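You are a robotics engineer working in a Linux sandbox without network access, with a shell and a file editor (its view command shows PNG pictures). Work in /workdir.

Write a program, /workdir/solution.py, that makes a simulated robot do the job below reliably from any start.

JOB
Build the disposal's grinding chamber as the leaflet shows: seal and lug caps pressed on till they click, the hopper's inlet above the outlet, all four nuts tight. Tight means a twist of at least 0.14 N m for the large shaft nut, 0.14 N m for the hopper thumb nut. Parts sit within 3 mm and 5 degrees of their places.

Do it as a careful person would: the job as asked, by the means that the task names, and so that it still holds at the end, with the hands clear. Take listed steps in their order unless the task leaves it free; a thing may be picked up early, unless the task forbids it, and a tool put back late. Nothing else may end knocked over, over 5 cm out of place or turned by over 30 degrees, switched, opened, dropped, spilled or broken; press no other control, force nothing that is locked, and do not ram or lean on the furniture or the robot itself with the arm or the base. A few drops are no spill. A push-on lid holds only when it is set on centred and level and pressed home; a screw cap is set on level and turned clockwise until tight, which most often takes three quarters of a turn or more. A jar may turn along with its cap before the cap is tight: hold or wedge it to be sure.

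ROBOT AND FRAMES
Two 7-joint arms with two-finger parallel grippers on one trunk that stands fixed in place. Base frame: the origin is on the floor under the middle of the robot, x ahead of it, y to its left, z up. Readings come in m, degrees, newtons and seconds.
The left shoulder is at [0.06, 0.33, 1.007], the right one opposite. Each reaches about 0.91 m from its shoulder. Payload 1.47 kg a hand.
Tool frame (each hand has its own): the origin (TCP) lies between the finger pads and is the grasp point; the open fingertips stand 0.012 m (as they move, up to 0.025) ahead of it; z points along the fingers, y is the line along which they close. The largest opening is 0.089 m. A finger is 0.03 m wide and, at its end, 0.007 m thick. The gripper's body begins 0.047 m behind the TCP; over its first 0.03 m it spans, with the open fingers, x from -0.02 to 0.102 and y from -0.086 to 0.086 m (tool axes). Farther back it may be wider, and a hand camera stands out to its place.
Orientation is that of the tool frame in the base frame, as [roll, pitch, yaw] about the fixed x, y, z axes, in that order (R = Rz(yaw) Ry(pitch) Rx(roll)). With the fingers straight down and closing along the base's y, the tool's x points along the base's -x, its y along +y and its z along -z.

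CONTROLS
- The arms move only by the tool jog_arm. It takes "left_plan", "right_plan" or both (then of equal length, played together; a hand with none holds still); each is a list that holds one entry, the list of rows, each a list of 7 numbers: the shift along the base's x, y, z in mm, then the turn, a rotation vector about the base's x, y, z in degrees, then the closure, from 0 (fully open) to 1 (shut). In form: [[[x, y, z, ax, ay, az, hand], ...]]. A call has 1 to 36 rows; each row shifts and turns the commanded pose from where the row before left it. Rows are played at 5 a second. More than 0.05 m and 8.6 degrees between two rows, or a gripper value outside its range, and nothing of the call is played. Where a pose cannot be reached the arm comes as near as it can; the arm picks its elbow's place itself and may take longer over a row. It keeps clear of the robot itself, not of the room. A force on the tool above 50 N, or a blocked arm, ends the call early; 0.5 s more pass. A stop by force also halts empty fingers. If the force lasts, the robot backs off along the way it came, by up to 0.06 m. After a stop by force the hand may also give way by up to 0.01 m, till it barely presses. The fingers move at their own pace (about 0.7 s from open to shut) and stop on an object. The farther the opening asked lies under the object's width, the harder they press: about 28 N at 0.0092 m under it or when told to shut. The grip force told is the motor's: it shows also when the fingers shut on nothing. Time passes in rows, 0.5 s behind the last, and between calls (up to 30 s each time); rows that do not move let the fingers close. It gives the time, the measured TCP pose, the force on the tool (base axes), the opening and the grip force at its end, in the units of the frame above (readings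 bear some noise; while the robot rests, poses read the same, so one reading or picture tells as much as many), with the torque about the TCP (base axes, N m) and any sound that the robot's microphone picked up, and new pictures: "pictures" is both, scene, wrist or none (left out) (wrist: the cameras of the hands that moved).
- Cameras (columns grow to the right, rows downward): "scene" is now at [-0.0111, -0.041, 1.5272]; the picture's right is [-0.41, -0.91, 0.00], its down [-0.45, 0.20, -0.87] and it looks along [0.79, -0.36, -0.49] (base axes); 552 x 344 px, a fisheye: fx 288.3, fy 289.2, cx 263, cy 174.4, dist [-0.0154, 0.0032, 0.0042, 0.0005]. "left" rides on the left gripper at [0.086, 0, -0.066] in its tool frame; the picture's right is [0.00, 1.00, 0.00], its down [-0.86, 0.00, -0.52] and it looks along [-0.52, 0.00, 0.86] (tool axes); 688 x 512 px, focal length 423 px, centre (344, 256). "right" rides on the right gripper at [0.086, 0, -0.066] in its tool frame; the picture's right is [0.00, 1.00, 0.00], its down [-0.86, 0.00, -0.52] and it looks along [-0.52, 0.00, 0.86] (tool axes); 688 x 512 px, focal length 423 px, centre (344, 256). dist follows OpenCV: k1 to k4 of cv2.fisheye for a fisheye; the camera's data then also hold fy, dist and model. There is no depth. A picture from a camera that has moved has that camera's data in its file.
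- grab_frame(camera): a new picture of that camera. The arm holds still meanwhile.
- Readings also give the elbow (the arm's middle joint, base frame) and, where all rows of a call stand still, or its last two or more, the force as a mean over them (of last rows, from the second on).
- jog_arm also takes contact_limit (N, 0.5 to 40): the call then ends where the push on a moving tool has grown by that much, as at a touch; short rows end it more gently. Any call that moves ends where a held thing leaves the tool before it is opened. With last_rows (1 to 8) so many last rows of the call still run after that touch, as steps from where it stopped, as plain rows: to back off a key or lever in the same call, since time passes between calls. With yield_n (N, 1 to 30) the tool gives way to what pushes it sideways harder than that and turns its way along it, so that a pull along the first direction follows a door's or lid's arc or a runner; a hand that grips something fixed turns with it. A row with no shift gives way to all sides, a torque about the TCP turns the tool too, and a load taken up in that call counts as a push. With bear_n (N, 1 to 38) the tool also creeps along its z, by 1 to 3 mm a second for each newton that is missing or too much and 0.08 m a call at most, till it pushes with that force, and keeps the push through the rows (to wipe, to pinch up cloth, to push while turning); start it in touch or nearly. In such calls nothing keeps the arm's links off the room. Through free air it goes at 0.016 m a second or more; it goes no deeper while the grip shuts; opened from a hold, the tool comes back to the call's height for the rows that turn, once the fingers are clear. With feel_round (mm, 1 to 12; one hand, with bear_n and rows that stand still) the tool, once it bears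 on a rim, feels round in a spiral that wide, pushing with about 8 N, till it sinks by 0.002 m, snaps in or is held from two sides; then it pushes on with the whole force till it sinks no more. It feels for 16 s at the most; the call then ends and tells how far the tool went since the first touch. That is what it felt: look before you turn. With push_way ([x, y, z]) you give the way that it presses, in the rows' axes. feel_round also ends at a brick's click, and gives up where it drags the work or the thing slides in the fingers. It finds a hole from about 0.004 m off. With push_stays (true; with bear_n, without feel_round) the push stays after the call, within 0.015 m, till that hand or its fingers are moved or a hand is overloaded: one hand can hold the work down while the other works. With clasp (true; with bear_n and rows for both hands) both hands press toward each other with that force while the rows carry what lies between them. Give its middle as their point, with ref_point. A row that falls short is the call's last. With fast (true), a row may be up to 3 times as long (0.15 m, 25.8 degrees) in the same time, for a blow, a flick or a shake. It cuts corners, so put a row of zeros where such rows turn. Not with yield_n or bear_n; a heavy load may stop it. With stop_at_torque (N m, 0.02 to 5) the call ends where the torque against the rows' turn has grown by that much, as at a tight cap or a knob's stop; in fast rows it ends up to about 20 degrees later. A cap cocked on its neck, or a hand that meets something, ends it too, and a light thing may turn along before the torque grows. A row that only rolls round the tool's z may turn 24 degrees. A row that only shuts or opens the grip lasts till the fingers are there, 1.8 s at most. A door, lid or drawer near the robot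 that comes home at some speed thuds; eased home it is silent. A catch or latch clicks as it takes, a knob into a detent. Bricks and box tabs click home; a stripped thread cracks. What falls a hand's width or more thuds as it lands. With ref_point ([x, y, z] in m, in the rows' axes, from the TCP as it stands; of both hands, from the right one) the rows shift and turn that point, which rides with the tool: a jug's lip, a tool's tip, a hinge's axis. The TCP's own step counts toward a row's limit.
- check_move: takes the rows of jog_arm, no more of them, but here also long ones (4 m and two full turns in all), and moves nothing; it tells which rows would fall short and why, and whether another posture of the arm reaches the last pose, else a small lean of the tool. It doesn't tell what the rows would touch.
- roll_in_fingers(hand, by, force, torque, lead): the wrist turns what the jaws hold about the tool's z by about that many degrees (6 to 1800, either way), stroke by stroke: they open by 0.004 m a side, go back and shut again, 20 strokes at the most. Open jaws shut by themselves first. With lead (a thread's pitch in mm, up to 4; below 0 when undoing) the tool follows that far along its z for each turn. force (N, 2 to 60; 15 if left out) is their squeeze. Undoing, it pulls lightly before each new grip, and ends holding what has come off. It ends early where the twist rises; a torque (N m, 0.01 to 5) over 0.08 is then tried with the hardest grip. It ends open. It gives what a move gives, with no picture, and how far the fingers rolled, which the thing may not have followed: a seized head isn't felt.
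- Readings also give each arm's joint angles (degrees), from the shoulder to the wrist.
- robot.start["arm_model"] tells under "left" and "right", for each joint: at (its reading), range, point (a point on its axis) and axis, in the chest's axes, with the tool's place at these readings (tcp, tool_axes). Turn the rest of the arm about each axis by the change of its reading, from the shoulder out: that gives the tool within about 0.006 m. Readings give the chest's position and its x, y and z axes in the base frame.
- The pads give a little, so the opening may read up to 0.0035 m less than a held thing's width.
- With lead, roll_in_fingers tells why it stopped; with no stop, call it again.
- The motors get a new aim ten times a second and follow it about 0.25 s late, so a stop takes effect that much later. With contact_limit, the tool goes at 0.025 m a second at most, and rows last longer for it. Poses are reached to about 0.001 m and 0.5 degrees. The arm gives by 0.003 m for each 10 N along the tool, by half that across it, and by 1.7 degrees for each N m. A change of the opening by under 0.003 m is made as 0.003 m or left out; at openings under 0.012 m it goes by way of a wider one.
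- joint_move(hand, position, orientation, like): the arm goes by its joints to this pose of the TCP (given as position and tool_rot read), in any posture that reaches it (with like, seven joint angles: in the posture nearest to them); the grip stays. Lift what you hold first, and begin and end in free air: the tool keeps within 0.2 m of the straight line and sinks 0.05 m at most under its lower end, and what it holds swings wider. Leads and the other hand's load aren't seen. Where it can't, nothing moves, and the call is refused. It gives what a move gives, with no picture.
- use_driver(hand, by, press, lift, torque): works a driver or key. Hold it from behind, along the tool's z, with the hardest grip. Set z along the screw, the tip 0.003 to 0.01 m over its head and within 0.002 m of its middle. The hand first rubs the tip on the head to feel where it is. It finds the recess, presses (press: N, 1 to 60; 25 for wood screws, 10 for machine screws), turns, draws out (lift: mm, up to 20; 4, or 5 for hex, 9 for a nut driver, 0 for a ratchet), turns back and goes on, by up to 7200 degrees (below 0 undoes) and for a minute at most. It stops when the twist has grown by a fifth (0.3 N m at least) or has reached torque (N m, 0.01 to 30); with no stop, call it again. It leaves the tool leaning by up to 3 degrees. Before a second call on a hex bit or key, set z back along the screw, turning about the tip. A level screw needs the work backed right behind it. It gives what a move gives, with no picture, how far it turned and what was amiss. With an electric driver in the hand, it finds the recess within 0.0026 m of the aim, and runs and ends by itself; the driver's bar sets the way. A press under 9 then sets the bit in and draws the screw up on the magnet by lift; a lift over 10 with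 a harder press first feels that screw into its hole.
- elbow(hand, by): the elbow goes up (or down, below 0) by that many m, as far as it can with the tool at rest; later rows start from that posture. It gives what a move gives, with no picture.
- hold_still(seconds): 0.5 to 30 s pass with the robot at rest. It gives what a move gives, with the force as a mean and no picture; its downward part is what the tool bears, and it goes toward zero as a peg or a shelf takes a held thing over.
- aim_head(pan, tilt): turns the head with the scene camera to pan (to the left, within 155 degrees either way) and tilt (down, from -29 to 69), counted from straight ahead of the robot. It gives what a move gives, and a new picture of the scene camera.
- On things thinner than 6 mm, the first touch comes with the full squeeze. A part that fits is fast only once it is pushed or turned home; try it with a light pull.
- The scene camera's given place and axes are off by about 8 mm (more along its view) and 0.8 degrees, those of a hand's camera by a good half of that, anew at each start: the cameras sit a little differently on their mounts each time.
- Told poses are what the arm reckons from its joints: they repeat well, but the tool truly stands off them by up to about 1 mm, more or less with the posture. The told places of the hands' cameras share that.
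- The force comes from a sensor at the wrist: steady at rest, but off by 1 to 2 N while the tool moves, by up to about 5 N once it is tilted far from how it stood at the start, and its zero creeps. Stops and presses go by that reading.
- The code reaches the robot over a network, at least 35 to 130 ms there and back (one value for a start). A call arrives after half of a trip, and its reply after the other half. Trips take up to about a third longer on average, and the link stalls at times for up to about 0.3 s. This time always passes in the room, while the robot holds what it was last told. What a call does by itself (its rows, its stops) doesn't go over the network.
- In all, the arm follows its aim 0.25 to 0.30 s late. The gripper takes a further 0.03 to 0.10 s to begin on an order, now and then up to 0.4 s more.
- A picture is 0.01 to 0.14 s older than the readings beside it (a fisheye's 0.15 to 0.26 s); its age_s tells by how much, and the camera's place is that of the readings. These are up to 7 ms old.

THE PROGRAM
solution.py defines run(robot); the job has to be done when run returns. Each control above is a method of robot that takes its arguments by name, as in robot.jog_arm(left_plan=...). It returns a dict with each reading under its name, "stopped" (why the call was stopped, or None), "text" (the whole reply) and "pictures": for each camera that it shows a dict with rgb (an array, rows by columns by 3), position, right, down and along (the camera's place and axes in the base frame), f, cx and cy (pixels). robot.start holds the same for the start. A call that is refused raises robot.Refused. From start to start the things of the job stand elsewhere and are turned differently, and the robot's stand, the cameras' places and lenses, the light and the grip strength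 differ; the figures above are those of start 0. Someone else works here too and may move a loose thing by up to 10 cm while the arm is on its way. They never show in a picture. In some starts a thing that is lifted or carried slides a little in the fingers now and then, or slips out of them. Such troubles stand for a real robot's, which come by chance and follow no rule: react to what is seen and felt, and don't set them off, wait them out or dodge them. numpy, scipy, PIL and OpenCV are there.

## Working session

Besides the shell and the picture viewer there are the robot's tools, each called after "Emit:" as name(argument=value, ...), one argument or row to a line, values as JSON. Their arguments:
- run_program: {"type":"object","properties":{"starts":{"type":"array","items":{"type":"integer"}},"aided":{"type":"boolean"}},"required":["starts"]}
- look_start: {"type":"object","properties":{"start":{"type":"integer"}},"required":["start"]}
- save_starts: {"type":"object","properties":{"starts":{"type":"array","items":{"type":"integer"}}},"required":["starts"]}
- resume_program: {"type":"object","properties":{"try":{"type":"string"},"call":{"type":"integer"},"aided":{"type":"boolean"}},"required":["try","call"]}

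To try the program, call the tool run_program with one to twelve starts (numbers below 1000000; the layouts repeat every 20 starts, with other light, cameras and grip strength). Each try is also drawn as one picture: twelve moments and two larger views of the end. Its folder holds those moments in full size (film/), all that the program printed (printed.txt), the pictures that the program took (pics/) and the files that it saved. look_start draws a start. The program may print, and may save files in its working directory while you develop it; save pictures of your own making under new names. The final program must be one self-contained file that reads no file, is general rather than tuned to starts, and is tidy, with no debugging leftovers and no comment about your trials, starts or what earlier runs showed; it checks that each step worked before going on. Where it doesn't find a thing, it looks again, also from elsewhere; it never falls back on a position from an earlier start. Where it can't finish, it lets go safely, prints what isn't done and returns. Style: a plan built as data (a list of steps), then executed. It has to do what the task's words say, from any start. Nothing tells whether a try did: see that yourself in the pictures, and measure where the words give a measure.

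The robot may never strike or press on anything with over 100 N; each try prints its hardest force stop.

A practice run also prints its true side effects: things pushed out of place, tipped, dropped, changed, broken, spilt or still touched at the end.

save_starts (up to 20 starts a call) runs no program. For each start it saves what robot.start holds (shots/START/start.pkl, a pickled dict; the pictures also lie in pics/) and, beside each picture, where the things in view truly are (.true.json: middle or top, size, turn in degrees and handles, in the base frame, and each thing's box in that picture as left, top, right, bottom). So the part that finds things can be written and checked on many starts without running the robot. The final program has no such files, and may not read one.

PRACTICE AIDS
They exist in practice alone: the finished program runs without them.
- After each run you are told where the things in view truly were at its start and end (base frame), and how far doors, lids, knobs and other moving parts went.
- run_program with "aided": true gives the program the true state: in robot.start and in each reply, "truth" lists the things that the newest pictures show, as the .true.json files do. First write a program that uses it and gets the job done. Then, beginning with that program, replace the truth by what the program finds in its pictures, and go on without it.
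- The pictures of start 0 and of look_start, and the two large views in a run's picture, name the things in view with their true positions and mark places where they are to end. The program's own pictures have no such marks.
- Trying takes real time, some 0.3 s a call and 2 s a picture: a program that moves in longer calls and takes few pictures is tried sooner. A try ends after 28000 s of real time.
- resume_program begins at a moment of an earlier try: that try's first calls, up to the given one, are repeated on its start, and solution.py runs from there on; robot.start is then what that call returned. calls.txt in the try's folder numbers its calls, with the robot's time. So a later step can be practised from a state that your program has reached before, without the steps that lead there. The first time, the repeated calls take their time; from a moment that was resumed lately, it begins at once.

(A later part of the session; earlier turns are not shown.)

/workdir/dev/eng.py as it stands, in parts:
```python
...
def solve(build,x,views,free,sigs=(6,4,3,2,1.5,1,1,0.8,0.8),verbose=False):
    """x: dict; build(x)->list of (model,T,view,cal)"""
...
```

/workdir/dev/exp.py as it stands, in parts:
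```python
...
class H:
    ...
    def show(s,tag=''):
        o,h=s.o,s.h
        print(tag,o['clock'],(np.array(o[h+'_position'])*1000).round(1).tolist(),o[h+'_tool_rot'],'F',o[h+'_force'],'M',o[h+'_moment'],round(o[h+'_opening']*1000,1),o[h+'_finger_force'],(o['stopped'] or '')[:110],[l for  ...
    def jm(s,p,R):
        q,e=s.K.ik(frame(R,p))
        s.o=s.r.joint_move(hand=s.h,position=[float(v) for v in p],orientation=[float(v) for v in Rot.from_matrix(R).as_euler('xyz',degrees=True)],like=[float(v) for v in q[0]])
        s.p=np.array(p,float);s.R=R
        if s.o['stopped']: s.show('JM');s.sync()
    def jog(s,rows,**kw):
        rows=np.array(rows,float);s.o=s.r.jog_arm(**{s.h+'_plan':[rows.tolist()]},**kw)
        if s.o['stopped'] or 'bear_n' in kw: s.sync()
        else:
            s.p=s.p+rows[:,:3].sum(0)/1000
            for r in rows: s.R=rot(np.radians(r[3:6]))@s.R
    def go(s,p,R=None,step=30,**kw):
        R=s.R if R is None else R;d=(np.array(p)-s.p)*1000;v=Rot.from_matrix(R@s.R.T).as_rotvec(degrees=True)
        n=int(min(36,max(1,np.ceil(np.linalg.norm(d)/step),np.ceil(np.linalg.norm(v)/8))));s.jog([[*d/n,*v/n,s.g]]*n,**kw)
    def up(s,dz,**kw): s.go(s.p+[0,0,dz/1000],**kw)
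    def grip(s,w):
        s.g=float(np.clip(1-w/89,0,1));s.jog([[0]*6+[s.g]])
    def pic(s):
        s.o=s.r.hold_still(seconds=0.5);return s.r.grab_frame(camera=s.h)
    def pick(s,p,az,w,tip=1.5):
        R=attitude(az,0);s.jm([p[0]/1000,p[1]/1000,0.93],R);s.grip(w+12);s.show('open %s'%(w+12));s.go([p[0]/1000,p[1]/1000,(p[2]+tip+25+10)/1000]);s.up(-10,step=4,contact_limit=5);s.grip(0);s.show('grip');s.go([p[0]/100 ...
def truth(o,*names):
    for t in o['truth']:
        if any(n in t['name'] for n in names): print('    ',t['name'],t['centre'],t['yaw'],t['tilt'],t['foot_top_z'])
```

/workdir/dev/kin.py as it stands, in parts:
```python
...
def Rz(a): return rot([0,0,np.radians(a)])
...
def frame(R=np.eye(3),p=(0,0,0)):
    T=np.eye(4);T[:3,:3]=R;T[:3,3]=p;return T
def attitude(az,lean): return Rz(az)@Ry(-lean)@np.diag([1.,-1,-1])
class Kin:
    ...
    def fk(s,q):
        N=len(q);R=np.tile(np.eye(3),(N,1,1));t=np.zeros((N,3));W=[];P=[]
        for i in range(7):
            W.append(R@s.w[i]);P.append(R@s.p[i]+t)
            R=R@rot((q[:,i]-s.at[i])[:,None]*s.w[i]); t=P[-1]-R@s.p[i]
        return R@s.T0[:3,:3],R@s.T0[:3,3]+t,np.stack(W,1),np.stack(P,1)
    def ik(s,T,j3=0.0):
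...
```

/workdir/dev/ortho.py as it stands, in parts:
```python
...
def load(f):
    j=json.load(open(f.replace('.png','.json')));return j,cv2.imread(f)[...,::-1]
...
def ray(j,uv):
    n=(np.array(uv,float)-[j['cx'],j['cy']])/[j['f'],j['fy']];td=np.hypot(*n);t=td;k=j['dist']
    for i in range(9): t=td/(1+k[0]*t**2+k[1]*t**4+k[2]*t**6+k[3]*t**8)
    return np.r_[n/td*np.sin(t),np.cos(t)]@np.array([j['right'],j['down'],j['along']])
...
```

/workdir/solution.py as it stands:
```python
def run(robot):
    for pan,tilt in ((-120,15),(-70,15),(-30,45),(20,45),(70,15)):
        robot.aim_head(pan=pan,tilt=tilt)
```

View /tmp/m.png

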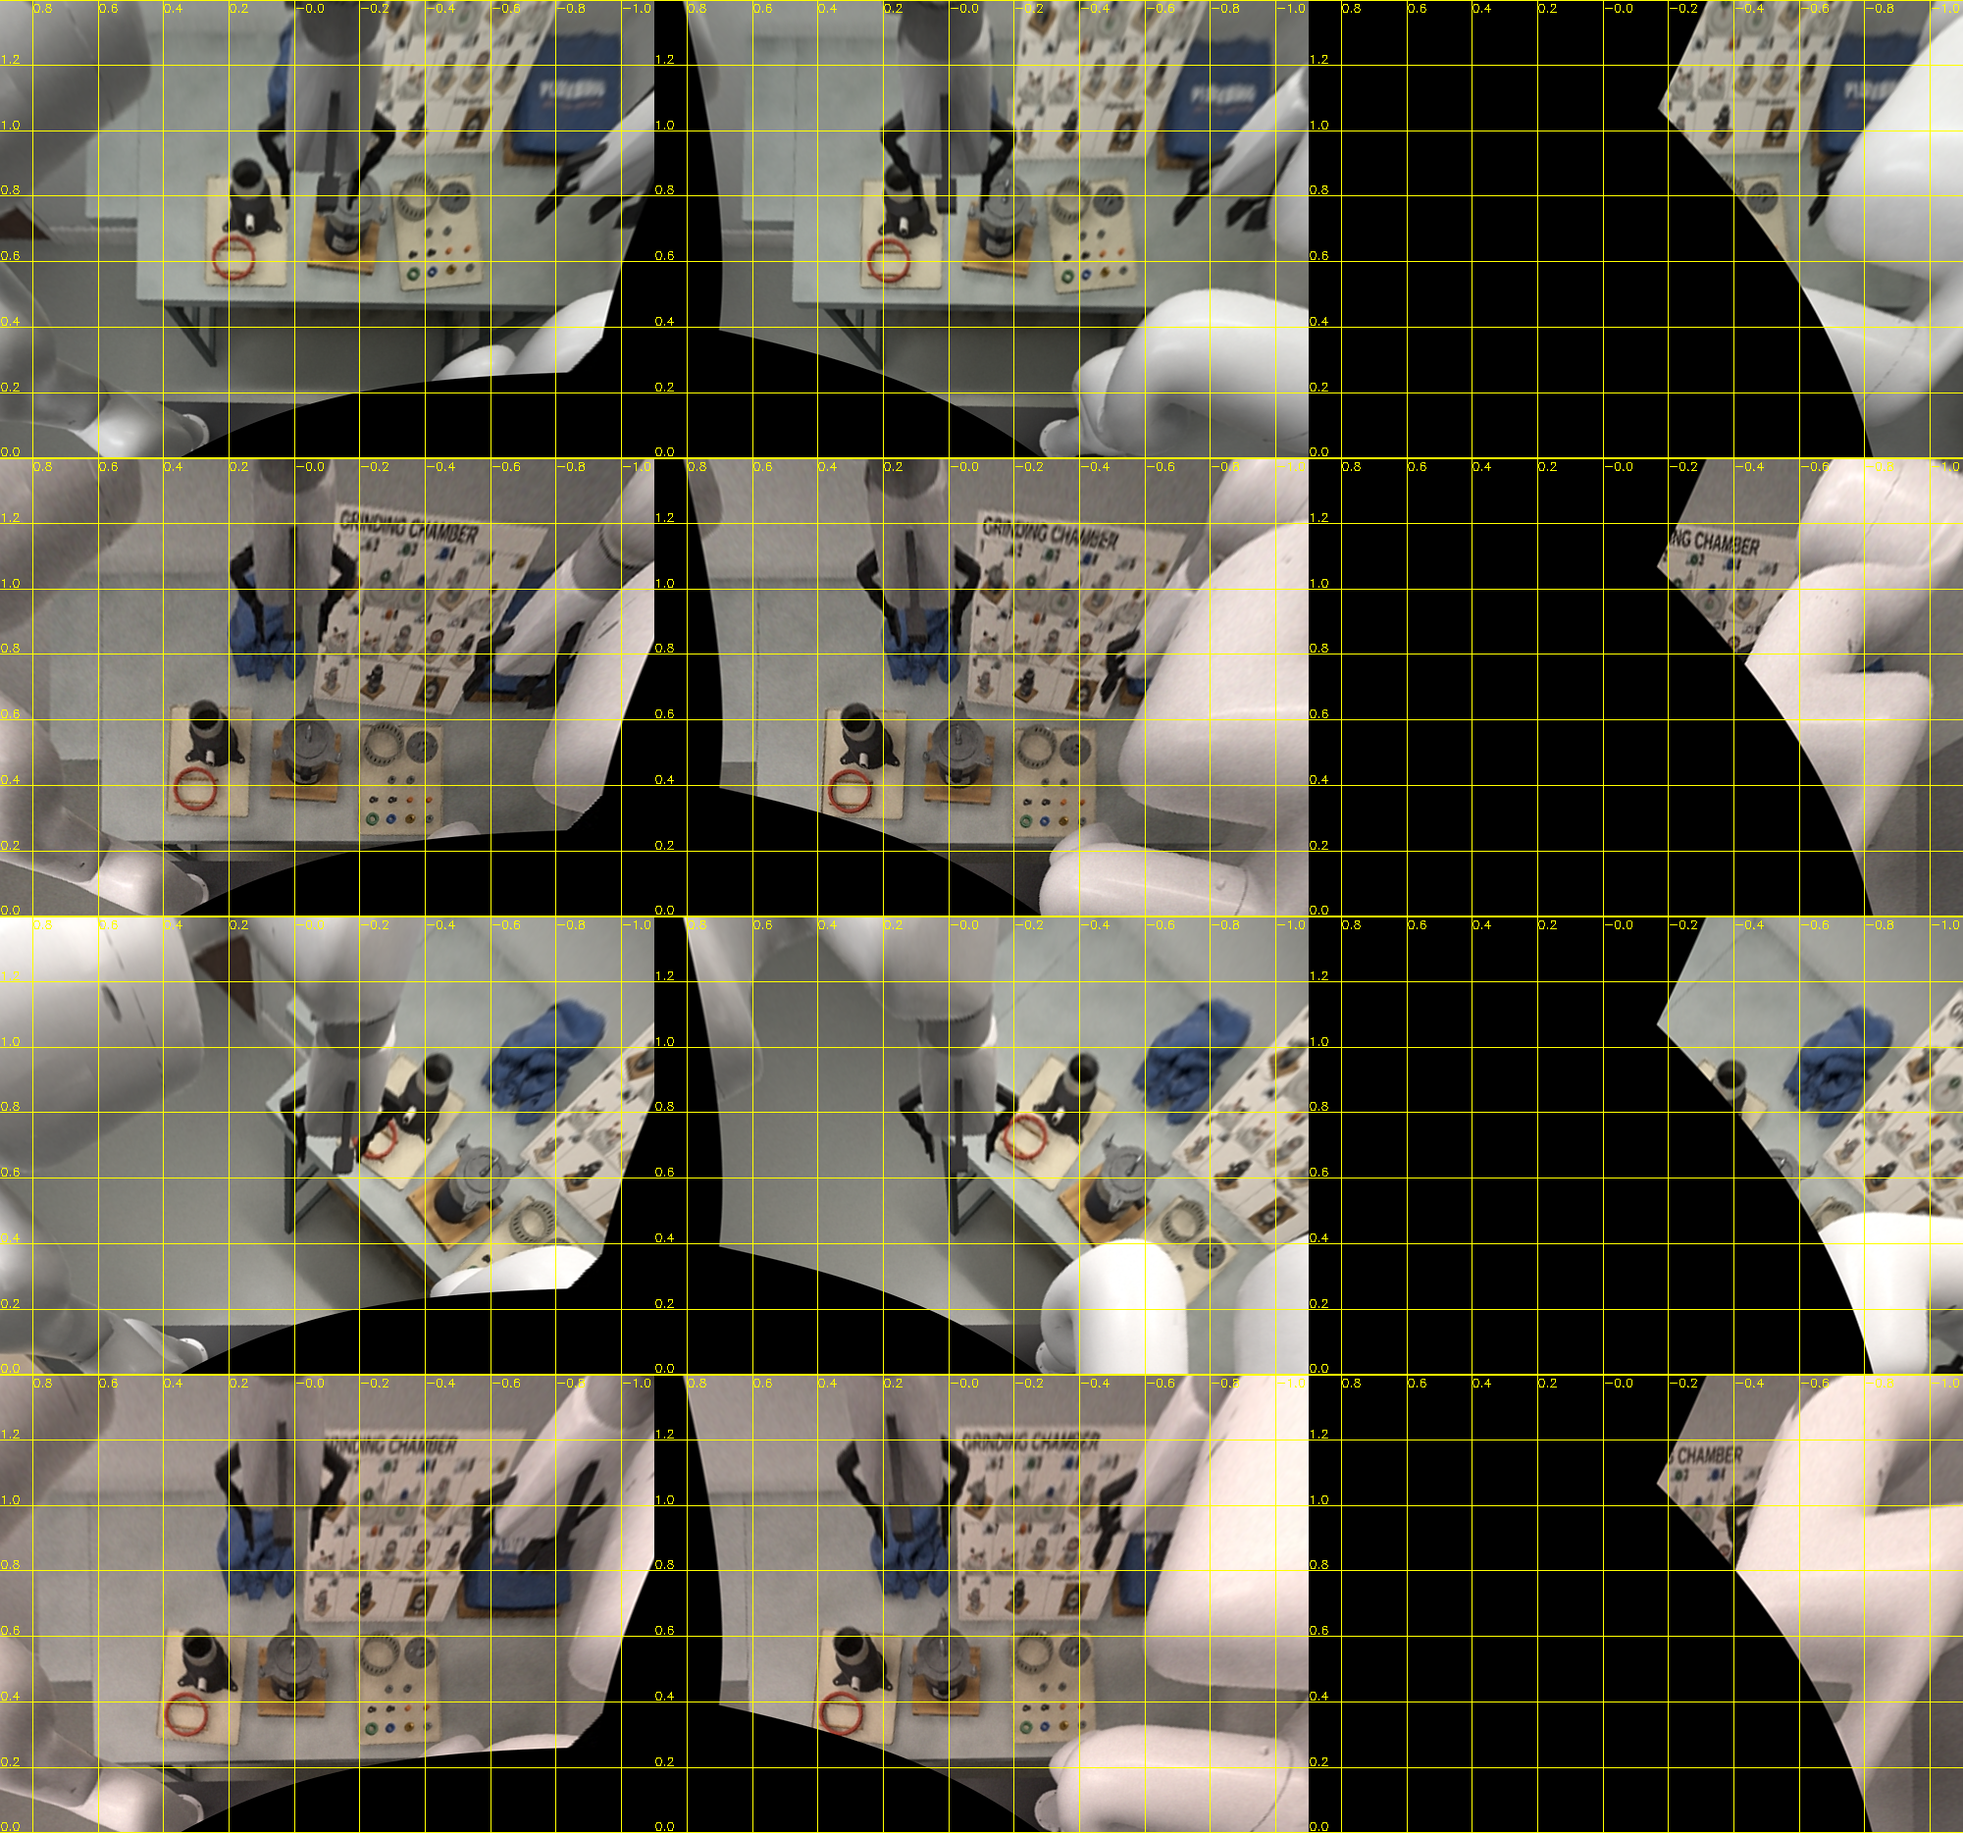

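```bash
cd /workdir; cat > /tmp/tri.py <<'E'
import sys;sys.path.insert(0,'dev')
from ortho import *
from kin import Rz
from scipy.optimize import least_squares
pose={0:(.485,.475,-1.7),1:(.235,.585,-1),8:(.215,.61,1),6:(.83,.085,-42)}
obs={'hl':[(0,2,(281,211)),(1,2,(407,249)),(8,2,(401,251)),(6,1,(185,275)),(1,1,(133,248))],'hr':[(0,2,(327,219)),(1,2,(459,252)),(6,1,(249,291)),(1,1,(188,239))],'gap':[(0,2,(300,281)),(1,2,(409,327)),(8,2,(405,328))],'rb':[(0,2,(468,304)),(0,1,(229,277)),(1,1,(336,268)),(8,1,(329,267))]}
for k,o in obs.items():
    A=0;b=0;L=[]
    for s,i,uv in o:
        j,_=load(f'runs/008_start{s}/pics/00{i}_scene.png');R=Rz(pose[s][2]);c=(np.array(j['position'])-[*pose[s][:2],0])@R;d=ray(j,uv)@R;M=np.eye(3)-np.outer(d,d);A=A+M;b=b+M@c;L.append((M,c))
    p=np.linalg.solve(A,b);print(k,p.round(3),[round(np.linalg.norm(M@(p-c)),3) for M,c in L],{s:(Rz(v[2])@p+[*v[:2],0]).round(2).tolist() for s,v in pose.items()})
j,_=load('runs/008_start1/pics/002_scene.png');d=ray(j,(217,296));c=np.array(j['position'])
for y in(-.5,-.55,-.6): print(c+d*(y-c[1])/d[1])
E
python3 /tmp/tri.py; grep -n -i "JM\|leant\|hardest" runs/007_start1/printed.txt | cut -c1-420 | head -8
```

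```text
hl [-0.383 -1.14   1.309] [np.float64(0.026), np.float64(0.007), np.float64(0.009), np.float64(0.039), np.float64(0.009)] {0: [0.07, -0.65, 1.31], 1: [-0.17, -0.55, 1.31], 8: [-0.15, -0.54, 1.31], 6: [-0.22, -0.51, 1.31]}
hr [-0.485 -1.141  1.303] [np.float64(0.027), np.float64(0.014), np.float64(0.046), np.float64(0.011)] {0: [-0.03, -0.65, 1.3], 1: [-0.27, -0.55, 1.3], 8: [-0.25, -0.54, 1.3], 6: [-0.29, -0.44, 1.3]}
gap [-0.421 -1.097  1.178] [np.float64(0.002), np.float64(0.004), np.float64(0.006)] {0: [0.03, -0.61, 1.18], 1: [-0.2, -0.5, 1.18], 8: [-0.19, -0.49, 1.18], 6: [-0.22, -0.45, 1.18]}
rb [-0.81  -1.1    1.167] [np.float64(0.003), np.float64(0.001), np.float64(0.001), np.float64(0.004)] {0: [-0.36, -0.6, 1.17], 1: [-0.59, -0.5, 1.17], 8: [-0.58, -0.5, 1.17], 6: [-0.51, -0.19, 1.17]}
[ 0.17969577 -0.5         1.17382166]
[ 0.21027632 -0.55        1.12671732]
[ 0.24085687 -0.6         1.07961298]
1:JM 10.0 [290.7, -227.2, 930.0] [179.3, -0.1, 19.7] F [0.0, 0.1, -0.4] M [-0.03, -0.01, -0.01] 88.7 0.0 stopped (right hand): the arm was blocked (forearm on something outside); the commanded pose is now the measur ['the right forearm leant on something, up to 21 N', 'stops so far: 1', 'stopped (right hand): the arm was blocked (forearm on something outside); the commanded pose is now the measured one']
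11:open 38 42.1 [288.3, -281.3, 929.3] [-179.8, 0.0, 10.2] F [-0.1, 0.2, -0.3] M [-0.02, -0.01, -0.01] 37.7 0.0  ['the right forearm leant on something, up to 20 N', 'stops so far: 1']
13:lifted 49.5 [289.1, -281.5, 975.1] [179.9, 0.3, 10.1] F [0.1, 0.0, -0.2] M [-0.01, 0.01, -0.01] 25.5 28.2 stopped in row 7 (right hand): the arm was blocked (forearm on something outside); the commanded pose is now t ['the right forearm leant on something, up to 60 N', 'hardest press of base, trunk or arm so far: 60 N', 'stops so far: 2']
14:over 55.2 [444.5, -23.3, 943.6] [-179.9, 0.0, 40.1] F [-0.3, -0.1, -0.1] M [0.01, -0.03, 0.0] 25.5 27.6  ['hardest press of base, trunk or arm so far: 60 N', 'stops so far: 2']
15:down 59.6 [444.9, -22.8, 897.2] [-179.9, 0.0, 40.1] F [-0.2, -0.4, 0.6] M [0.04, -0.02, 0.0] 25.5 27.5 stopped in row 17 (right hand): the force on the tool changed by as much as was asked; the commanded pose now  ['hardest press of base, trunk or arm so far: 60 N', 'stops so far: 2']
17:open 40 67.5 [505.6, -374.6, 930.2] [179.9, 0.1, -90.3] F [-0.2, 0.1, -0.3] M [-0.02, -0.03, -0.01] 39.7 0.1  ['hardest press of base, trunk or arm so far: 60 N', 'stops so far: 2']
18:grip 71.4 [506.0, -374.8, 777.3] [179.9, 0.1, -90.3] F [0.7, -0.2, -0.4] M [-0.02, 0.0, 0.01] 26.4 27.9  ['hardest press of base, trunk or arm so far: 60 N', 'stops so far: 2']
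19:lifted 73.5 [505.0, -374.4, 980.1] [179.8, 0.1, -90.3] F [-0.2, 0.1, -3.0] M [-0.01, -0.03, 0.0] 26.4 27.9  ['hardest press of base, trunk or arm so far: 60 N', 'stops so far: 2']
```

```bash
cd /workdir; cat > /tmp/t.py <<'E'
import sys,pickle;sys.path.insert(0,'dev')
from kin import *
st=pickle.load(open('shots/1/start.pkl','rb'));np.set_printoptions(precision=2,suppress=True,linewidth=200)
print(st['arm_model']['right']['range'],st['arm_model']['left']['range'])
for h,ps in (('right',([.29,-.22,.93],[.29,-.39,.8],[.29,-.39,.98],[.44,-.02,.95],[.7,-.4,.8])),('left',([.37,.3,.8],))):
  K=Kin(st,h)
  for p in ps:
    for j3 in (-40,-20,0,20,40):
        q,e=K.ik(frame(attitude(0,0),p),j3);R,_,W,P=K.fk(np.radians(q));print(h,p,j3,q[0].round(0),e.round(4),P[0,3],W[0,3],P[0,4],P[0,5])
E
python3 /tmp/t.py
```

```text
[[-175.0, 175.0], [-116.0, 118.0], [-175.0, 175.0], [-3.0, 181.0], [-175.0, 175.0], [-95.0, 178.0], [-175.0, 175.0]] [[-175.0, 175.0], [-116.0, 118.0], [-175.0, 175.0], [-3.0, 181.0], [-175.0, 175.0], [-95.0, 178.0], [-175.0, 175.0]]
right [0.29, -0.22, 0.93] -40 [ 72. -57. -40. 157. -34.  75.  57.] [0.] [ 0.02 -0.55  1.2 ] [-0.62  0.57  0.54] [ 0.25 -0.28  1.18] [ 0.25 -0.28  1.18]
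right [0.29, -0.22, 0.93] -20 [ 47. -46. -20. 159. -16.  66.  40.] [0.] [-0.05 -0.47  1.25] [-0.53  0.81  0.25] [ 0.23 -0.27  1.18] [ 0.23 -0.27  1.18]
right [0.29, -0.22, 0.93] 0 [ 26. -43.   0. 159.   0.  64.  26.] [0.] [-0.09 -0.4   1.26] [-0.43  0.9  -0.  ] [ 0.22 -0.25  1.18] [ 0.22 -0.25  1.18]
right [0.29, -0.22, 0.93] 20 [  4. -46.  20. 159.  16.  66.  11.] [0.] [-0.12 -0.32  1.25] [-0.3   0.92 -0.25] [ 0.22 -0.23  1.18] [ 0.22 -0.23  1.18]
right [0.29, -0.22, 0.93] 40 [-21. -57.  40. 157.  34.  75.  -6.] [0.] [-0.14 -0.22  1.2 ] [-0.05  0.84 -0.54] [ 0.21 -0.21  1.18] [ 0.21 -0.21  1.18]
right [0.29, -0.39, 0.8] -40 [ 15. -33. -40. 173. -34.  39.   8.] [0.] [-0.05 -0.4   1.27] [0.32 0.88 0.35] [ 0.21 -0.4   1.05] [ 0.21 -0.4   1.05]
right [0.29, -0.39, 0.8] -20 [  0. -29. -20. 174. -17.  34.  -3.] [0.] [-0.04 -0.35  1.29] [0.3  0.94 0.17] [ 0.21 -0.39  1.05] [ 0.21 -0.39  1.05]
right [0.29, -0.39, 0.8] 0 [-15. -28.   0. 175.   0.  33. -15.] [0.] [-0.03 -0.31  1.29] [ 0.25  0.97 -0.  ] [ 0.22 -0.37  1.05] [ 0.22 -0.37  1.05]
right [0.29, -0.39, 0.8] 20 [-29. -29.  20. 174.  17.  34. -26.] [0.] [-0.02 -0.27  1.29] [ 0.2   0.97 -0.17] [ 0.22 -0.36  1.05] [ 0.22 -0.36  1.05]
right [0.29, -0.39, 0.8] 40 [-45. -33.  40. 173.  34.  39. -38.] [0.] [-0.01 -0.22  1.27] [ 0.16  0.92 -0.35] [ 0.23 -0.34  1.05] [ 0.23 -0.34  1.05]
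right [0.29, -0.39, 0.98] -40 [ 47. -71. -40. 151. -38.  94.  29.] [0.] [-0.1  -0.55  1.14] [-0.42  0.67  0.61] [ 0.22 -0.43  1.23] [ 0.22 -0.43  1.23]
right [0.29, -0.39, 0.98] -20 [ 12. -53. -20. 153. -16.  79.   3.] [0.] [-0.14 -0.39  1.22] [0.01 0.96 0.27] [ 0.21 -0.39  1.23] [ 0.21 -0.39  1.23]
right [0.29, -0.39, 0.98] 0 [-15. -50.   0. 154.   0.  76. -15.] [0.] [-0.12 -0.28  1.24] [ 0.25  0.97 -0.  ] [ 0.22 -0.37  1.23] [ 0.22 -0.37  1.23]
right [0.29, -0.39, 0.98] 20 [-41. -53.  20. 153.  16.  79. -32.] [0.] [-0.08 -0.18  1.22] [ 0.46  0.84 -0.27] [ 0.23 -0.35  1.23] [ 0.23 -0.35  1.23]
right [0.29, -0.39, 0.98] 40 [-76. -71.  40. 151.  38.  94. -58.] [0.] [ 0.03 -0.06  1.14] [ 0.7   0.38 -0.61] [ 0.25 -0.33  1.23] [ 0.25 -0.33  1.23]
right [0.44, -0.02, 0.95] -40 [ 78.   6. -40. 114.   5.  61.  36.] [0.] [ 0.11 -0.27  1.29] [-0.61  0.79 -0.07] [ 0.38 -0.06  1.2 ] [ 0.38 -0.06  1.2 ]
right [0.44, -0.02, 0.95] -20 [ 59.   5. -20. 114.   2.  61.  38.] [0.] [ 0.11 -0.27  1.29] [-0.62  0.78 -0.03] [ 0.38 -0.07  1.2 ] [ 0.38 -0.07  1.2 ]
right [0.44, -0.02, 0.95] 0 [ 39.   5.   0. 114.  -0.  61.  39.] [0.] [ 0.12 -0.28  1.29] [-0.63  0.78  0.  ] [ 0.38 -0.07  1.2 ] [ 0.38 -0.07  1.2 ]
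right [0.44, -0.02, 0.95] 20 [ 20.   5.  20. 114.  -2.  61.  41.] [0.] [ 0.12 -0.29  1.29] [-0.64  0.77  0.03] [ 0.38 -0.07  1.2 ] [ 0.38 -0.07  1.2 ]
right [0.44, -0.02, 0.95] 40 [  1.   6.  40. 114.  -5.  61.  43.] [0.] [ 0.13 -0.3   1.29] [-0.65  0.76  0.07] [ 0.38 -0.07  1.2 ] [ 0.38 -0.07  1.2 ]
right [0.7, -0.4, 0.8] -40 [ 21.  52. -40.  79.  35.  62. -25.] [0.] [ 0.31 -0.27  1.15] [ 0.09  0.86 -0.51] [ 0.63 -0.37  1.05] [ 0.63 -0.37  1.05]
right [0.7, -0.4, 0.8] -20 [  8.  46. -20.  80.  17.  57. -16.] [0.] [ 0.31 -0.31  1.17] [ 0.1   0.96 -0.25] [ 0.63 -0.38  1.05] [ 0.63 -0.38  1.05]
right [0.7, -0.4, 0.8] 0 [-6. 44.  0. 81. -0. 55. -6.] [0.] [ 0.3  -0.36  1.18] [0.11 0.99 0.  ] [ 0.62 -0.39  1.05] [ 0.62 -0.39  1.05]
right [0.7, -0.4, 0.8] 20 [-21.  46.  20.  80. -17.  57.   3.] [0.] [ 0.3  -0.4   1.17] [0.11 0.96 0.25] [ 0.62 -0.4   1.05] [ 0.62 -0.4   1.05]
right [0.7, -0.4, 0.8] 40 [-34.  52.  40.  79. -35.  62.  12.] [0.] [ 0.29 -0.44  1.15] [0.09 0.86 0.51] [ 0.63 -0.42  1.05] [ 0.63 -0.42  1.05]
left [0.37, 0.3, 0.8] -40 [ 42. -13. -40. 160. -17.  31.  18.] [0.] [0.06 0.37 1.3 ] [ 0.05  0.99 -0.15] [0.3  0.32 1.05] [0.3  0.32 1.05]
left [0.37, 0.3, 0.8] -20 [ 24. -11. -20. 161.  -8.  30.  11.] [0.] [0.06 0.35 1.3 ] [ 0.08  0.99 -0.07] [0.3  0.31 1.05] [0.3  0.31 1.05]
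left [0.37, 0.3, 0.8] 0 [  6. -11.   0. 161.  -0.  30.   6.] [0.] [0.06 0.33 1.3 ] [0.1 1.  0. ] [0.29 0.31 1.05] [0.29 0.31 1.05]
left [0.37, 0.3, 0.8] 20 [-13. -11.  20. 161.   8.  30.   0.] [0.] [0.06 0.31 1.3 ] [0.12 0.99 0.07] [0.29 0.3  1.05] [0.29 0.3  1.05]
left [0.37, 0.3, 0.8] 40 [-31. -13.  40. 160.  17.  31.  -6.] [0.] [0.05 0.29 1.3 ] [0.14 0.98 0.15] [0.29 0.29 1.05] [0.29 0.29 1.05]
```

```bash
cd /workdir; sed -i 's/q,e=s.K.ik(frame(R,p))/q,e=s.K.ik(frame(R,p),20 if s.h=="right" else 0)/' dev/exp.py
cat > dev/head.py <<'E'
import pickle
ST=pickle.load(open('/workdir/shots/1/start.pkl','rb'))
M=np.array([444.8,-23.25,860.9]);my=-93.34
def U(a): return np.array([np.cos(np.radians(a)),np.sin(np.radians(a)),0])
def over(A,p,az,z,tip=1.5):
    A.jm([p[0]/1000,p[1]/1000,1.0],attitude(az,0));A.go([p[0]/1000,p[1]/1000,(M[2]+z+25+tip)/1000]);A.pic();A.show('over')
def leave(A,w,name):
    A.grip(w+8);A.up(60);truth(A.pic(),name);A.go([A.p[0],A.p[1],1.0])
E
cat dev/kin.py dev/exp.py dev/head.py > solution.py; cat >> solution.py <<'E'
def run(robot):
    A=H(robot,'right',Kin(ST,'right'));A.g=1-34/89
    A.jm([M[0]/1000,M[1]/1000,.98],attitude(128,0));A.go([M[0]/1000,M[1]/1000,.931]);A.show('at')
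    for k in range(12):
        A.grip(0)
        A.jog([[0,0,-1.25/16,0,0,-22.5,1]]*8,stop_at_torque=0.1);A.show('stroke')
        if A.o['stopped']: break
        A.g=1-34/89;A.jog([[0]*6+[A.g]]+[[0,0,0,0,0,22.5,A.g]]*8)
    truth(A.pic(),'shaft nut','flywheel','motor');A.show('rest')
    for k in range(8):
        A.jog([[0,0,0,0,0,-2,1]]*1+[[0]*6+[1]]*2);A.show('more')
    A.grip(34);A.up(60);truth(A.pic(),'shaft nut','flywheel','motor');A.go([A.p[0],A.p[1],1.0])
    for src,a in (([346.2,-281.9,744],my),([346.5,-225.9,744],my+180)):
        A.pick(src,-89.6,17);over(A,M+31*U(a),my,44)
        A.up(-26,step=2,contact_limit=3);A.show('down');A.pic();leave(A,17,'lug')
    for src,a in (([345.9,-337.8,744],my),([345.8,-393.8,744],my+180)):
        A.pick(src,0,15,tip=2);over(A,M+31*U(a),my+180,44,tip=2)
        A.up(-14,step=1,contact_limit=3);A.show('down');A.pic()
        for f in (8,14,20,28):
            A.jog([[0]*6+[1]]*6,bear_n=f);A.show('bear%d'%f)
            if 'heard' in A.o['text']: break
        leave(A,15,'lug')
    p=np.array([502.3,-252.5,744+36-9-1.5])+52.2*U(90)
    A.pick(p,0,8);truth(A.pic(),'ring');over(A,M+52.2*U(my+90),my+180,56,tip=27)
    A.up(-60,step=3,contact_limit=3);A.show('down');A.pic();leave(A,6,'ring')
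E
```

```text
(no output)
```

Emit:
resume_program(
  try="007_start1",
  call=86,
  aided=true,
)

```text
start 1: the program ran to its end; ended at 402 s after 124 calls; force stops 0; side effects: none; picture: runs/009_start1/film.png
truly, at the start (base frame, m): compact disposal motor middle [0.447, -0.023, 0.825], turned -93.0 degrees; shaft spacer middle [0.288, -0.281, 0.749], turned -90.0 degrees; flywheel middle [0.506, -0.374, 0.754], turned -90.0 degrees; swivel lug middle [0.347, -0.229, 0.748], turned -90.0 degrees; swivel lug middle [0.346, -0.285, 0.748], turned -90.0 degrees; grind ring middle [0.503, -0.252, 0.762], turned -90.0 degrees; body gasket middle [0.375, 0.305, 0.756], turned -92.0 degrees; hopper middle [0.525, 0.247, 0.796], turned -92.0 degrees; shaft seal middle [0.289, -0.225, 0.748], turned -90.0 degrees; large shaft nut middle [0.288, -0.337, 0.75], turned -90.0 degrees; lug cap middle [0.346, -0.338, 0.749], turned -90.0 degrees; lug cap middle [0.346, -0.394, 0.749], turned -90.0 degrees; hopper thumb nut middle [0.288, -0.393, 0.75], turned -90.0 degrees; hopper thumb nut middle [0.404, -0.282, 0.75], turned -90.0 degrees; hopper thumb nut middle [0.404, -0.338, 0.75], turned -90.0 degrees; flywheel tray middle [0.406, -0.31, 0.745], turned -90.0 degrees
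truly, at the end (base frame, m): compact disposal motor middle [0.447, -0.023, 0.825], turned -93.0 degrees; flywheel middle [0.445, -0.023, 0.89], turned 85.0 degrees; swivel lug middle [0.447, 0.004, 0.889], turned -95.0 degrees; swivel lug middle [0.442, -0.058, 0.889], turned -96.0 degrees; grind ring middle [0.529, -0.034, 0.831], turned -31.0 degrees; body gasket middle [0.375, 0.305, 0.756], turned -92.0 degrees; hopper middle [0.525, 0.247, 0.796], turned -92.0 degrees; large shaft nut middle [0.445, -0.023, 0.907], turned -36.0 degrees; lug cap middle [0.442, -0.054, 0.899], turned -7.0 degrees; lug cap middle [0.448, 0.007, 0.899], turned -5.0 degrees; hopper thumb nut middle [0.288, -0.393, 0.75], turned -90.0 degrees; hopper thumb nut middle [0.404, -0.282, 0.75], turned -90.0 degrees; hopper thumb nut middle [0.404, -0.338, 0.75], turned -90.0 degrees; hopper tray middle [0.463, 0.267, 0.746], turned -92.0 degrees; grinding chamber leaflet middle [0.725, -0.266, 0.873], turned -97.0 degrees; flywheel tray middle [0.406, -0.31, 0.745], turned -90.0 degrees
0.0] F [-0.5, 0.1, 0.1] M [-0.01, -0.07, -0.01] 14.8 27.9  ['hardest press of base, trunk or arm so far: 60 N', 'stops so far: 2']
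lifted 357.8 [346.2, -394.2, 980.5] [180.0, 0.0, -0.1] F [-0.3, 0.1, 0.2] M [-0.01, -0.05, 0.0] 14.8 28.8  ['hardest press of base, trunk or arm so far: 60 N', 'stops so far: 2']
over 362.1 [447.1, 7.9, 932.3] [180.0, 0.0, 86.6] F [-0.1, -0.3, 0.3] M [0.04, -0.03, 0.0] 14.8 27.8  ['hardest press of base, trunk or arm so far: 60 N', 'stops so far: 2']
down 365.7 [447.0, 7.9, 922.0] [180.0, 0.0, 86.6] F [-0.4, -0.3, 1.0] M [0.04, -0.06, 0.0] 14.8 27.8 stopped in row 15 (right hand): the force on the tool changed by as much as was asked; the commanded pose now  ['hardest press of base, trunk or arm so far: 60 N', 'stops so far: 2']
bear8 368.8 [448.2, 8.2, 920.9] [179.7, -0.2, 86.6] F [-1.3, -0.9, 7.4] M [0.03, -0.07, 0.0] 14.8 28.2  ['hardest press of base, trunk or arm so far: 60 N', 'stops so far: 2']
bear14 370.6 [448.0, 8.2, 919.8] [179.7, -0.1, 86.6] F [-3.3, -2.9, 13.0] M [-0.08, 0.06, -0.03] 14.8 28.0  ['heard: snap', 'hardest press of base, trunk or arm so far: 60 N', 'stops so far: 2']
     swivel lug [0.448, 0.004, 0.889] -95.0 0 [0.884, 0.893]
     swivel lug [0.442, -0.058, 0.889] -95.0 0 [0.884, 0.893]
     lug cap [0.443, -0.054, 0.899] -6.0 0 [0.894, 0.904]
     lug cap [0.448, 0.007, 0.899] -4.0 0 [0.894, 0.904]
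open 20 379.6 [502.2, -200.0, 929.4] [179.9, -0.1, 0.1] F [-0.4, 0.0, -0.2] M [-0.01, -0.06, -0.01] 20.0 0.0  ['hardest press of base, trunk or arm so far: 60 N', 'stops so far: 2']
grip 383.5 [502.1, -200.0, 795.9] [179.8, -0.1, 0.1] F [0.7, -0.7, 0.2] M [0.01, 0.03, 0.05] 5.5 27.4  ['hardest press of base, trunk or arm so far: 60 N', 'stops so far: 2']
lifted 385.6 [502.2, -200.5, 980.0] [-179.9, 0.0, 0.1] F [0.1, 0.1, -2.8] M [0.11, 0.01, -0.01] 5.5 27.0  ['hardest press of base, trunk or arm so far: 60 N', 'stops so far: 2']
     grind ring [0.503, -0.251, 0.945] -90.0 1 [0.926, 0.964]
over 391.2 [496.5, -25.8, 968.4] [179.9, 0.3, 86.6] F [-0.4, 0.1, -2.7] M [-0.01, 0.07, -0.01] 5.5 27.8  ['hardest press of base, trunk or arm so far: 60 N', 'stops so far: 2']
down 395.9 [497.0, -26.4, 915.6] [179.8, 0.3, 86.5] F [0.5, -0.2, -2.2] M [0.04, 0.15, -0.01] 5.5 27.3 stopped in row 20 (right hand): the force on the tool changed by as much as was asked; the commanded pose now  ['hardest press of base, trunk or arm so far: 60 N', 'stops so far: 2']
     grind ring [0.529, -0.034, 0.831] -31.0 75 [0.769, 0.894]
```

```bash
cd /workdir; cat > dev/pp.sh <<'E'
sed -e "s/'hardest press of base, trunk or arm so far: [0-9]* N',\? \?//; s/'stops so far: [0-9]*',\? \?//; s/stopped in row \([0-9]*\) ([a-z]* hand)/STOP\1/; s/; the commanded pose.*\[/ [/" runs/$1/printed.txt | cut -c1-230
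E
sh dev/pp.sh 009_start1; ls runs/009_start1/pics/*.png; grep -n "joint_move" runs/009_start1/calls.txt | tail -4
```

```text
at 235.4 [445.0, -22.6, 932.1] [-180.0, 0.1, 127.9] F [-0.3, 0.6, 0.1] M [-0.09, -0.05, -0.01] 33.9 0.1  []
stroke 238.9 [445.3, -23.5, 930.6] [-180.0, 0.1, -52.3] F [-0.4, 0.2, 0.2] M [-0.03, -0.08, 0.02] 26.1 27.9  []
stroke 244.8 [445.4, -23.5, 930.4] [179.9, 0.0, -52.0] F [-0.9, -0.2, 2.6] M [-0.04, -0.05, -0.02] 26.1 27.9  []
stroke 250.8 [445.5, -23.6, 929.0] [-179.9, -0.1, -52.5] F [2.4, -0.9, 0.0] M [-0.08, -0.09, 0.01] 26.1 27.4  []
stroke 255.9 [445.2, -22.8, 928.8] [180.0, -0.2, 88.8] F [-0.6, 0.6, 0.1] M [0.0, -0.07, -0.03] 25.2 28.0 STOP4: the torque grew by the amount asked []
     compact disposal motor [0.447, -0.023, 0.825] -93.0 0 [0.74, 0.911]
     flywheel [0.445, -0.023, 0.89] 86.0 0 [0.88, 0.9]
     large shaft nut [0.445, -0.023, 0.907] -23.0 0 [0.901, 0.913]
     flywheel tray [0.406, -0.31, 0.745] -90.0 0 [0.74, 0.751]
rest 257.0 [445.2, -22.8, 928.8] [-179.9, -0.2, 88.7] F [-0.5, 0.5, 0.2] M [-0.02, -0.05, -0.02] 25.2 27.4  []
more 258.4 [445.2, -23.0, 928.8] [-179.9, -0.2, 86.7] F [-0.2, 0.1, 0.4] M [-0.02, -0.03, 0.03] 25.2 28.1  []
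more 259.6 [445.2, -22.9, 928.8] [-179.9, -0.2, 84.8] F [-0.6, 0.1, 0.1] M [-0.02, -0.09, 0.04] 24.9 28.1  []
more 260.8 [445.3, -22.9, 928.8] [-179.9, -0.2, 82.7] F [-0.5, 0.2, 0.1] M [-0.02, -0.08, 0.05] 24.9 28.0  []
more 262.1 [445.3, -22.9, 928.7] [-179.9, -0.2, 80.8] F [-0.3, 0.0, 0.0] M [0.0, -0.07, 0.06] 24.9 27.9  []
more 263.3 [445.3, -22.9, 928.7] [-179.9, -0.2, 78.7] F [-0.3, 0.1, -0.2] M [-0.03, -0.07, 0.07] 24.9 27.7  []
more 264.6 [445.3, -22.8, 928.7] [-179.9, -0.2, 76.9] F [-0.1, 0.2, -0.2] M [-0.05, -0.05, 0.1] 24.9 27.7  []
more 265.8 [445.3, -22.8, 928.7] [180.0, -0.2, 74.8] F [-0.1, -0.1, 0.1] M [-0.02, -0.05, 0.12] 24.9 27.9  []
more 267.1 [445.3, -22.8, 928.7] [-180.0, -0.2, 73.1] F [-0.2, -0.2, 0.2] M [0.0, -0.07, 0.12] 24.9 27.8  []
     compact disposal motor [0.447, -0.023, 0.825] -93.0 0 [0.74, 0.911]
     flywheel [0.445, -0.023, 0.89] 86.0 0 [0.88, 0.9]
     large shaft nut [0.445, -0.023, 0.907] -36.0 0 [0.901, 0.913]
open 29 275.5 [346.7, -281.9, 930.6] [179.9, 0.2, -89.6] F [0.1, 0.4, 0.1] M [-0.07, 0.01, -0.01] 29.3 0.1  []
grip 279.5 [346.1, -281.4, 770.9] [179.9, 0.2, -89.6] F [-0.1, 0.1, 0.1] M [-0.03, -0.03, -0.01] 16.8 27.9  []
lifted 281.5 [346.1, -281.2, 980.3] [179.9, 0.2, -89.6] F [-0.4, -0.3, -0.2] M [0.04, -0.07, -0.01] 16.8 27.9  []
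over 287.1 [443.3, -54.2, 931.1] [-180.0, -0.3, -93.3] F [-0.1, 0.2, -0.2] M [-0.03, -0.02, -0.01] 16.8 28.0  []
down 290.5 [443.7, -53.8, 911.3] [-180.0, -0.3, -93.2] F [-0.2, 0.1, 1.0] M [0.01, -0.04, -0.01] 16.8 27.8 STOP13: the force on the tool changed by as much as was asked []
     swivel lug [0.443, -0.057, 0.889] -94.0 0 [0.884, 0.893]
open 29 299.4 [346.7, -226.1, 930.1] [180.0, -0.1, -89.5] F [0.0, 0.2, -0.1] M [-0.03, 0.0, -0.01] 28.7 0.0  []
grip 303.4 [347.0, -226.1, 770.8] [-180.0, -0.1, -89.5] F [0.0, 0.0, 0.3] M [-0.01, -0.01, -0.01] 16.8 28.1  []
lifted 305.4 [346.1, -225.7, 980.1] [-180.0, 0.0, -89.5] F [-0.5, 0.3, -0.5] M [-0.04, -0.07, -0.01] 16.8 28.1  []
over 309.5 [446.9, 7.4, 931.7] [-180.0, -0.2, -93.4] F [-0.2, -0.1, 0.0] M [0.01, -0.04, 0.0] 16.8 28.0  []
down 312.9 [447.4, 8.0, 910.9] [-180.0, -0.2, -93.4] F [-0.5, -0.2, 0.9] M [0.02, -0.09, -0.01] 16.8 28.3 STOP14: the force on the tool changed by as much as was asked []
     swivel lug [0.447, 0.005, 0.889] -93.0 0 [0.884, 0.893]
     swivel lug [0.443, -0.057, 0.889] -94.0 0 [0.884, 0.893]
open 27 324.0 [346.0, -337.5, 930.5] [-179.8, 0.1, -0.1] F [-0.4, -0.2, 0.2] M [0.02, -0.06, -0.01] 28.1 0.1  []
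grip 328.3 [346.3, -337.3, 771.5] [-179.8, 0.1, -0.1] F [-0.2, -0.2, -0.1] M [0.03, -0.02, -0.01] 14.8 27.9  []
lifted 330.3 [346.0, -337.8, 980.2] [-179.8, 0.2, -0.1] F [-0.3, -0.3, -0.5] M [0.04, -0.04, -0.02] 14.8 27.9  []
over 334.3 [443.1, -54.3, 932.6] [-180.0, 0.0, 86.7] F [-0.1, 0.3, 0.0] M [-0.05, -0.02, -0.01] 14.8 27.7  []
down 338.1 [443.8, -54.1, 921.5] [-180.0, 0.0, 86.8] F [-0.3, 0.0, 1.0] M [0.01, -0.04, 0.0] 14.8 27.9 STOP15: the force on the tool changed by as much as was asked []
bear8 341.2 [444.4, -54.1, 920.9] [179.8, -0.1, 86.7] F [-0.8, -1.6, 7.0] M [-0.01, -0.02, -0.01] 14.8 28.1  []
bear14 343.0 [444.7, -54.4, 919.6] [179.7, -0.2, 86.8] F [-3.5, -4.0, 14.1] M [0.02, 0.07, 0.02] 14.8 27.7  ['heard: snap', ]
     swivel lug [0.446, 0.005, 0.889] -92.0 0 [0.884, 0.894]
     swivel lug [0.444, -0.057, 0.889] -92.0 0 [0.884, 0.893]
     lug cap [0.445, -0.054, 0.899] -3.0 0 [0.894, 0.904]
open 27 351.7 [345.9, -394.3, 930.2] [179.9, 0.2, 0.0] F [0.0, -0.4, -0.2] M [0.06, 0.0, -0.01] 26.7 0.1  []
grip 355.6 [346.2, -393.5, 771.7] [180.0, 0.0, 0.0] F [-0.5, 0.1, 0.1] M [-0.01, -0.07, -0.01] 14.8 27.9  []
lifted 357.8 [346.2, -394.2, 980.5] [180.0, 0.0, -0.1] F [-0.3, 0.1, 0.2] M [-0.01, -0.05, 0.0] 14.8 28.8  []
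over 362.1 [447.1, 7.9, 932.3] [180.0, 0.0, 86.6] F [-0.1, -0.3, 0.3] M [0.04, -0.03, 0.0] 14.8 27.8  []
down 365.7 [447.0, 7.9, 922.0] [180.0, 0.0, 86.6] F [-0.4, -0.3, 1.0] M [0.04, -0.06, 0.0] 14.8 27.8 STOP15: the force on the tool changed by as much as was asked []
bear8 368.8 [448.2, 8.2, 920.9] [179.7, -0.2, 86.6] F [-1.3, -0.9, 7.4] M [0.03, -0.07, 0.0] 14.8 28.2  []
bear14 370.6 [448.0, 8.2, 919.8] [179.7, -0.1, 86.6] F [-3.3, -2.9, 13.0] M [-0.08, 0.06, -0.03] 14.8 28.0  ['heard: snap', ]
     swivel lug [0.448, 0.004, 0.889] -95.0 0 [0.884, 0.893]
     swivel lug [0.442, -0.058, 0.889] -95.0 0 [0.884, 0.893]
     lug cap [0.443, -0.054, 0.899] -6.0 0 [0.894, 0.904]
     lug cap [0.448, 0.007, 0.899] -4.0 0 [0.894, 0.904]
open 20 379.6 [502.2, -200.0, 929.4] [179.9, -0.1, 0.1] F [-0.4, 0.0, -0.2] M [-0.01, -0.06, -0.01] 20.0 0.0  []
grip 383.5 [502.1, -200.0, 795.9] [179.8, -0.1, 0.1] F [0.7, -0.7, 0.2] M [0.01, 0.03, 0.05] 5.5 27.4  []
lifted 385.6 [502.2, -200.5, 980.0] [-179.9, 0.0, 0.1] F [0.1, 0.1, -2.8] M [0.11, 0.01, -0.01] 5.5 27.0  []
     grind ring [0.503, -0.251, 0.945] -90.0 1 [0.926, 0.964]
over 391.2 [496.5, -25.8, 968.4] [179.9, 0.3, 86.6] F [-0.4, 0.1, -2.7] M [-0.01, 0.07, -0.01] 5.5 27.8  []
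down 395.9 [497.0, -26.4, 915.6] [179.8, 0.3, 86.5] F [0.5, -0.2, -2.2] M [0.04, 0.15, -0.01] 5.5 27.3 STOP20: the force on the tool changed by as much as was asked []
     grind ring [0.529, -0.034, 0.831] -31.0 75 [0.769, 0.894]
runs/009_start1/pics/126_right.png
runs/009_start1/pics/139_right.png
runs/009_start1/pics/151_right.png
runs/009_start1/pics/154_right.png
runs/009_start1/pics/158_right.png
runs/009_start1/pics/170_right.png
runs/009_start1/pics/173_right.png
runs/009_start1/pics/178_right.png
runs/009_start1/pics/189_right.png
runs/009_start1/pics/193_right.png
runs/009_start1/pics/199_right.png
runs/009_start1/pics/211_right.png
runs/009_start1/pics/214_right.png
runs/009_start1/pics/220_right.png
runs/009_start1/pics/230_right.png
runs/009_start1/pics/234_right.png
runs/009_start1/pics/237_right.png
runs/009_start1/pics/242_right.png
171:171 350.3 s joint_move
177:177 359.7 s joint_move
191:191 378.2 s joint_move
199:199 389.1 s joint_move
```

View /workdir/runs/009_start1/film.png

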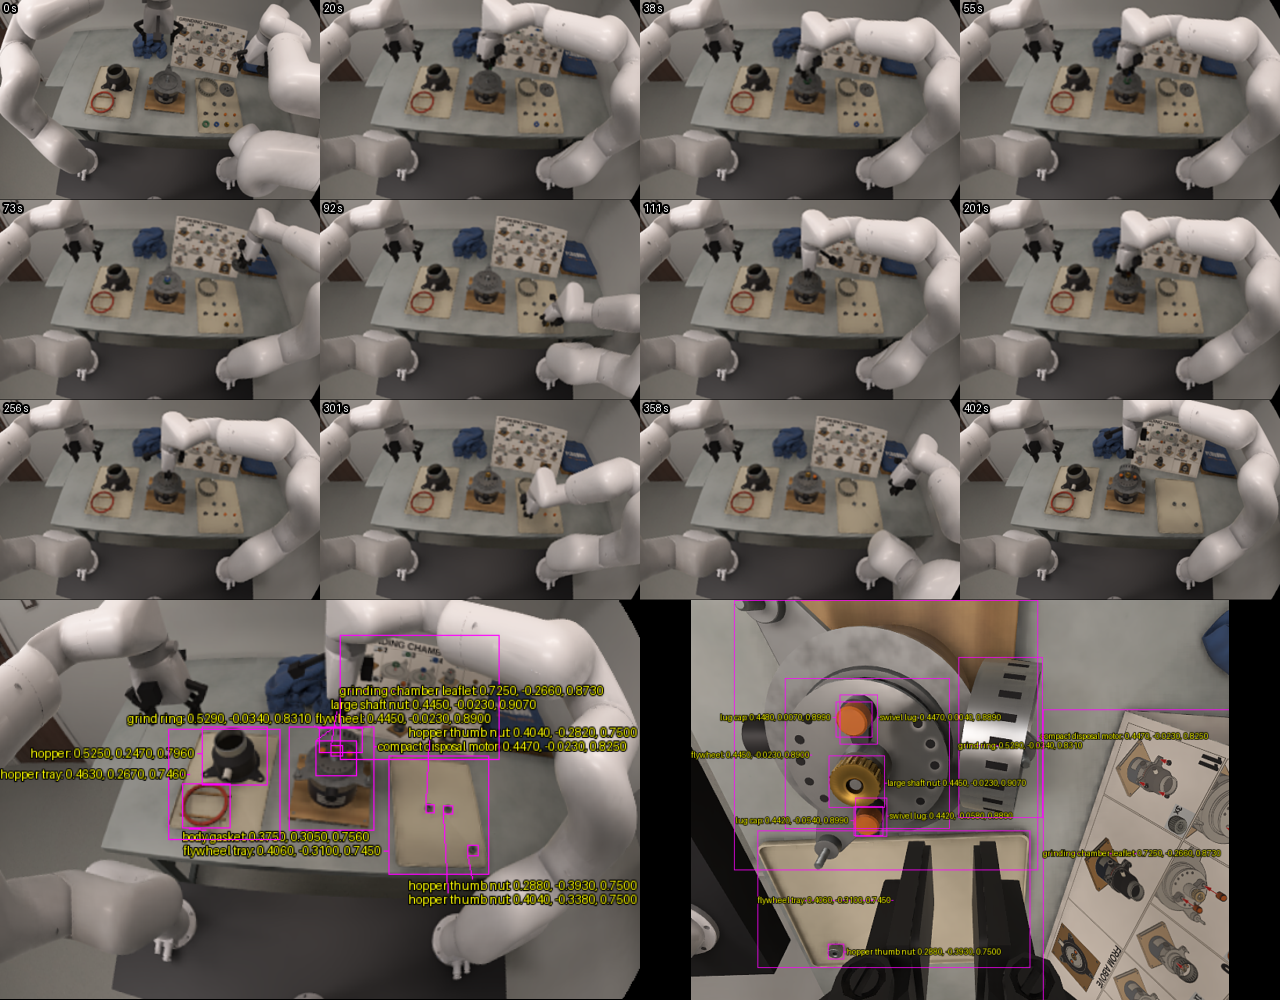

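```bash
cd /workdir; cat dev/kin.py dev/exp.py dev/head.py > solution.py; cat >> solution.py <<'E'
def run(robot):
    A=H(robot,'right',Kin(ST,'right'));A.g=1;L=H(robot,'left',Kin(ST,'left'))
    over(A,M-52.2*U(my+90),my+180,56,tip=27)
    A.up(-60,step=3,contact_limit=3);A.show('down');A.pic();leave(A,6,'ring')
    A.jm([.42,-.3,1.0],attitude(0,0))
    ML=np.array([445.6,-23.0,M[2]])
    p=np.array([374.9,305.2,760-4-1.5])+59.4*U(90)
    L.jm([p[0]/1000,p[1]/1000,0.93],attitude(0,0));L.grip(24);L.go([p[0]/1000,p[1]/1000,(760+25+10)/1000]);L.pic();L.up(-14,step=2,contact_limit=3);L.grip(0);L.show('grip');truth(L.pic(),'gasket');L.go([p[0]/1000,p[1]/1000,.98]);truth(L.pic(),'gasket');L.show('lifted')
    over(L,ML+59.4*U(90),0,50,tip=4)
    L.up(-22,step=1,contact_limit=3);L.show('down');truth(L.pic(),'gasket');L.grip(16);truth(L.pic(),'gasket');L.show('open');L.up(60);truth(L.pic(),'gasket','ring')
E
```

```text
(no output)
```

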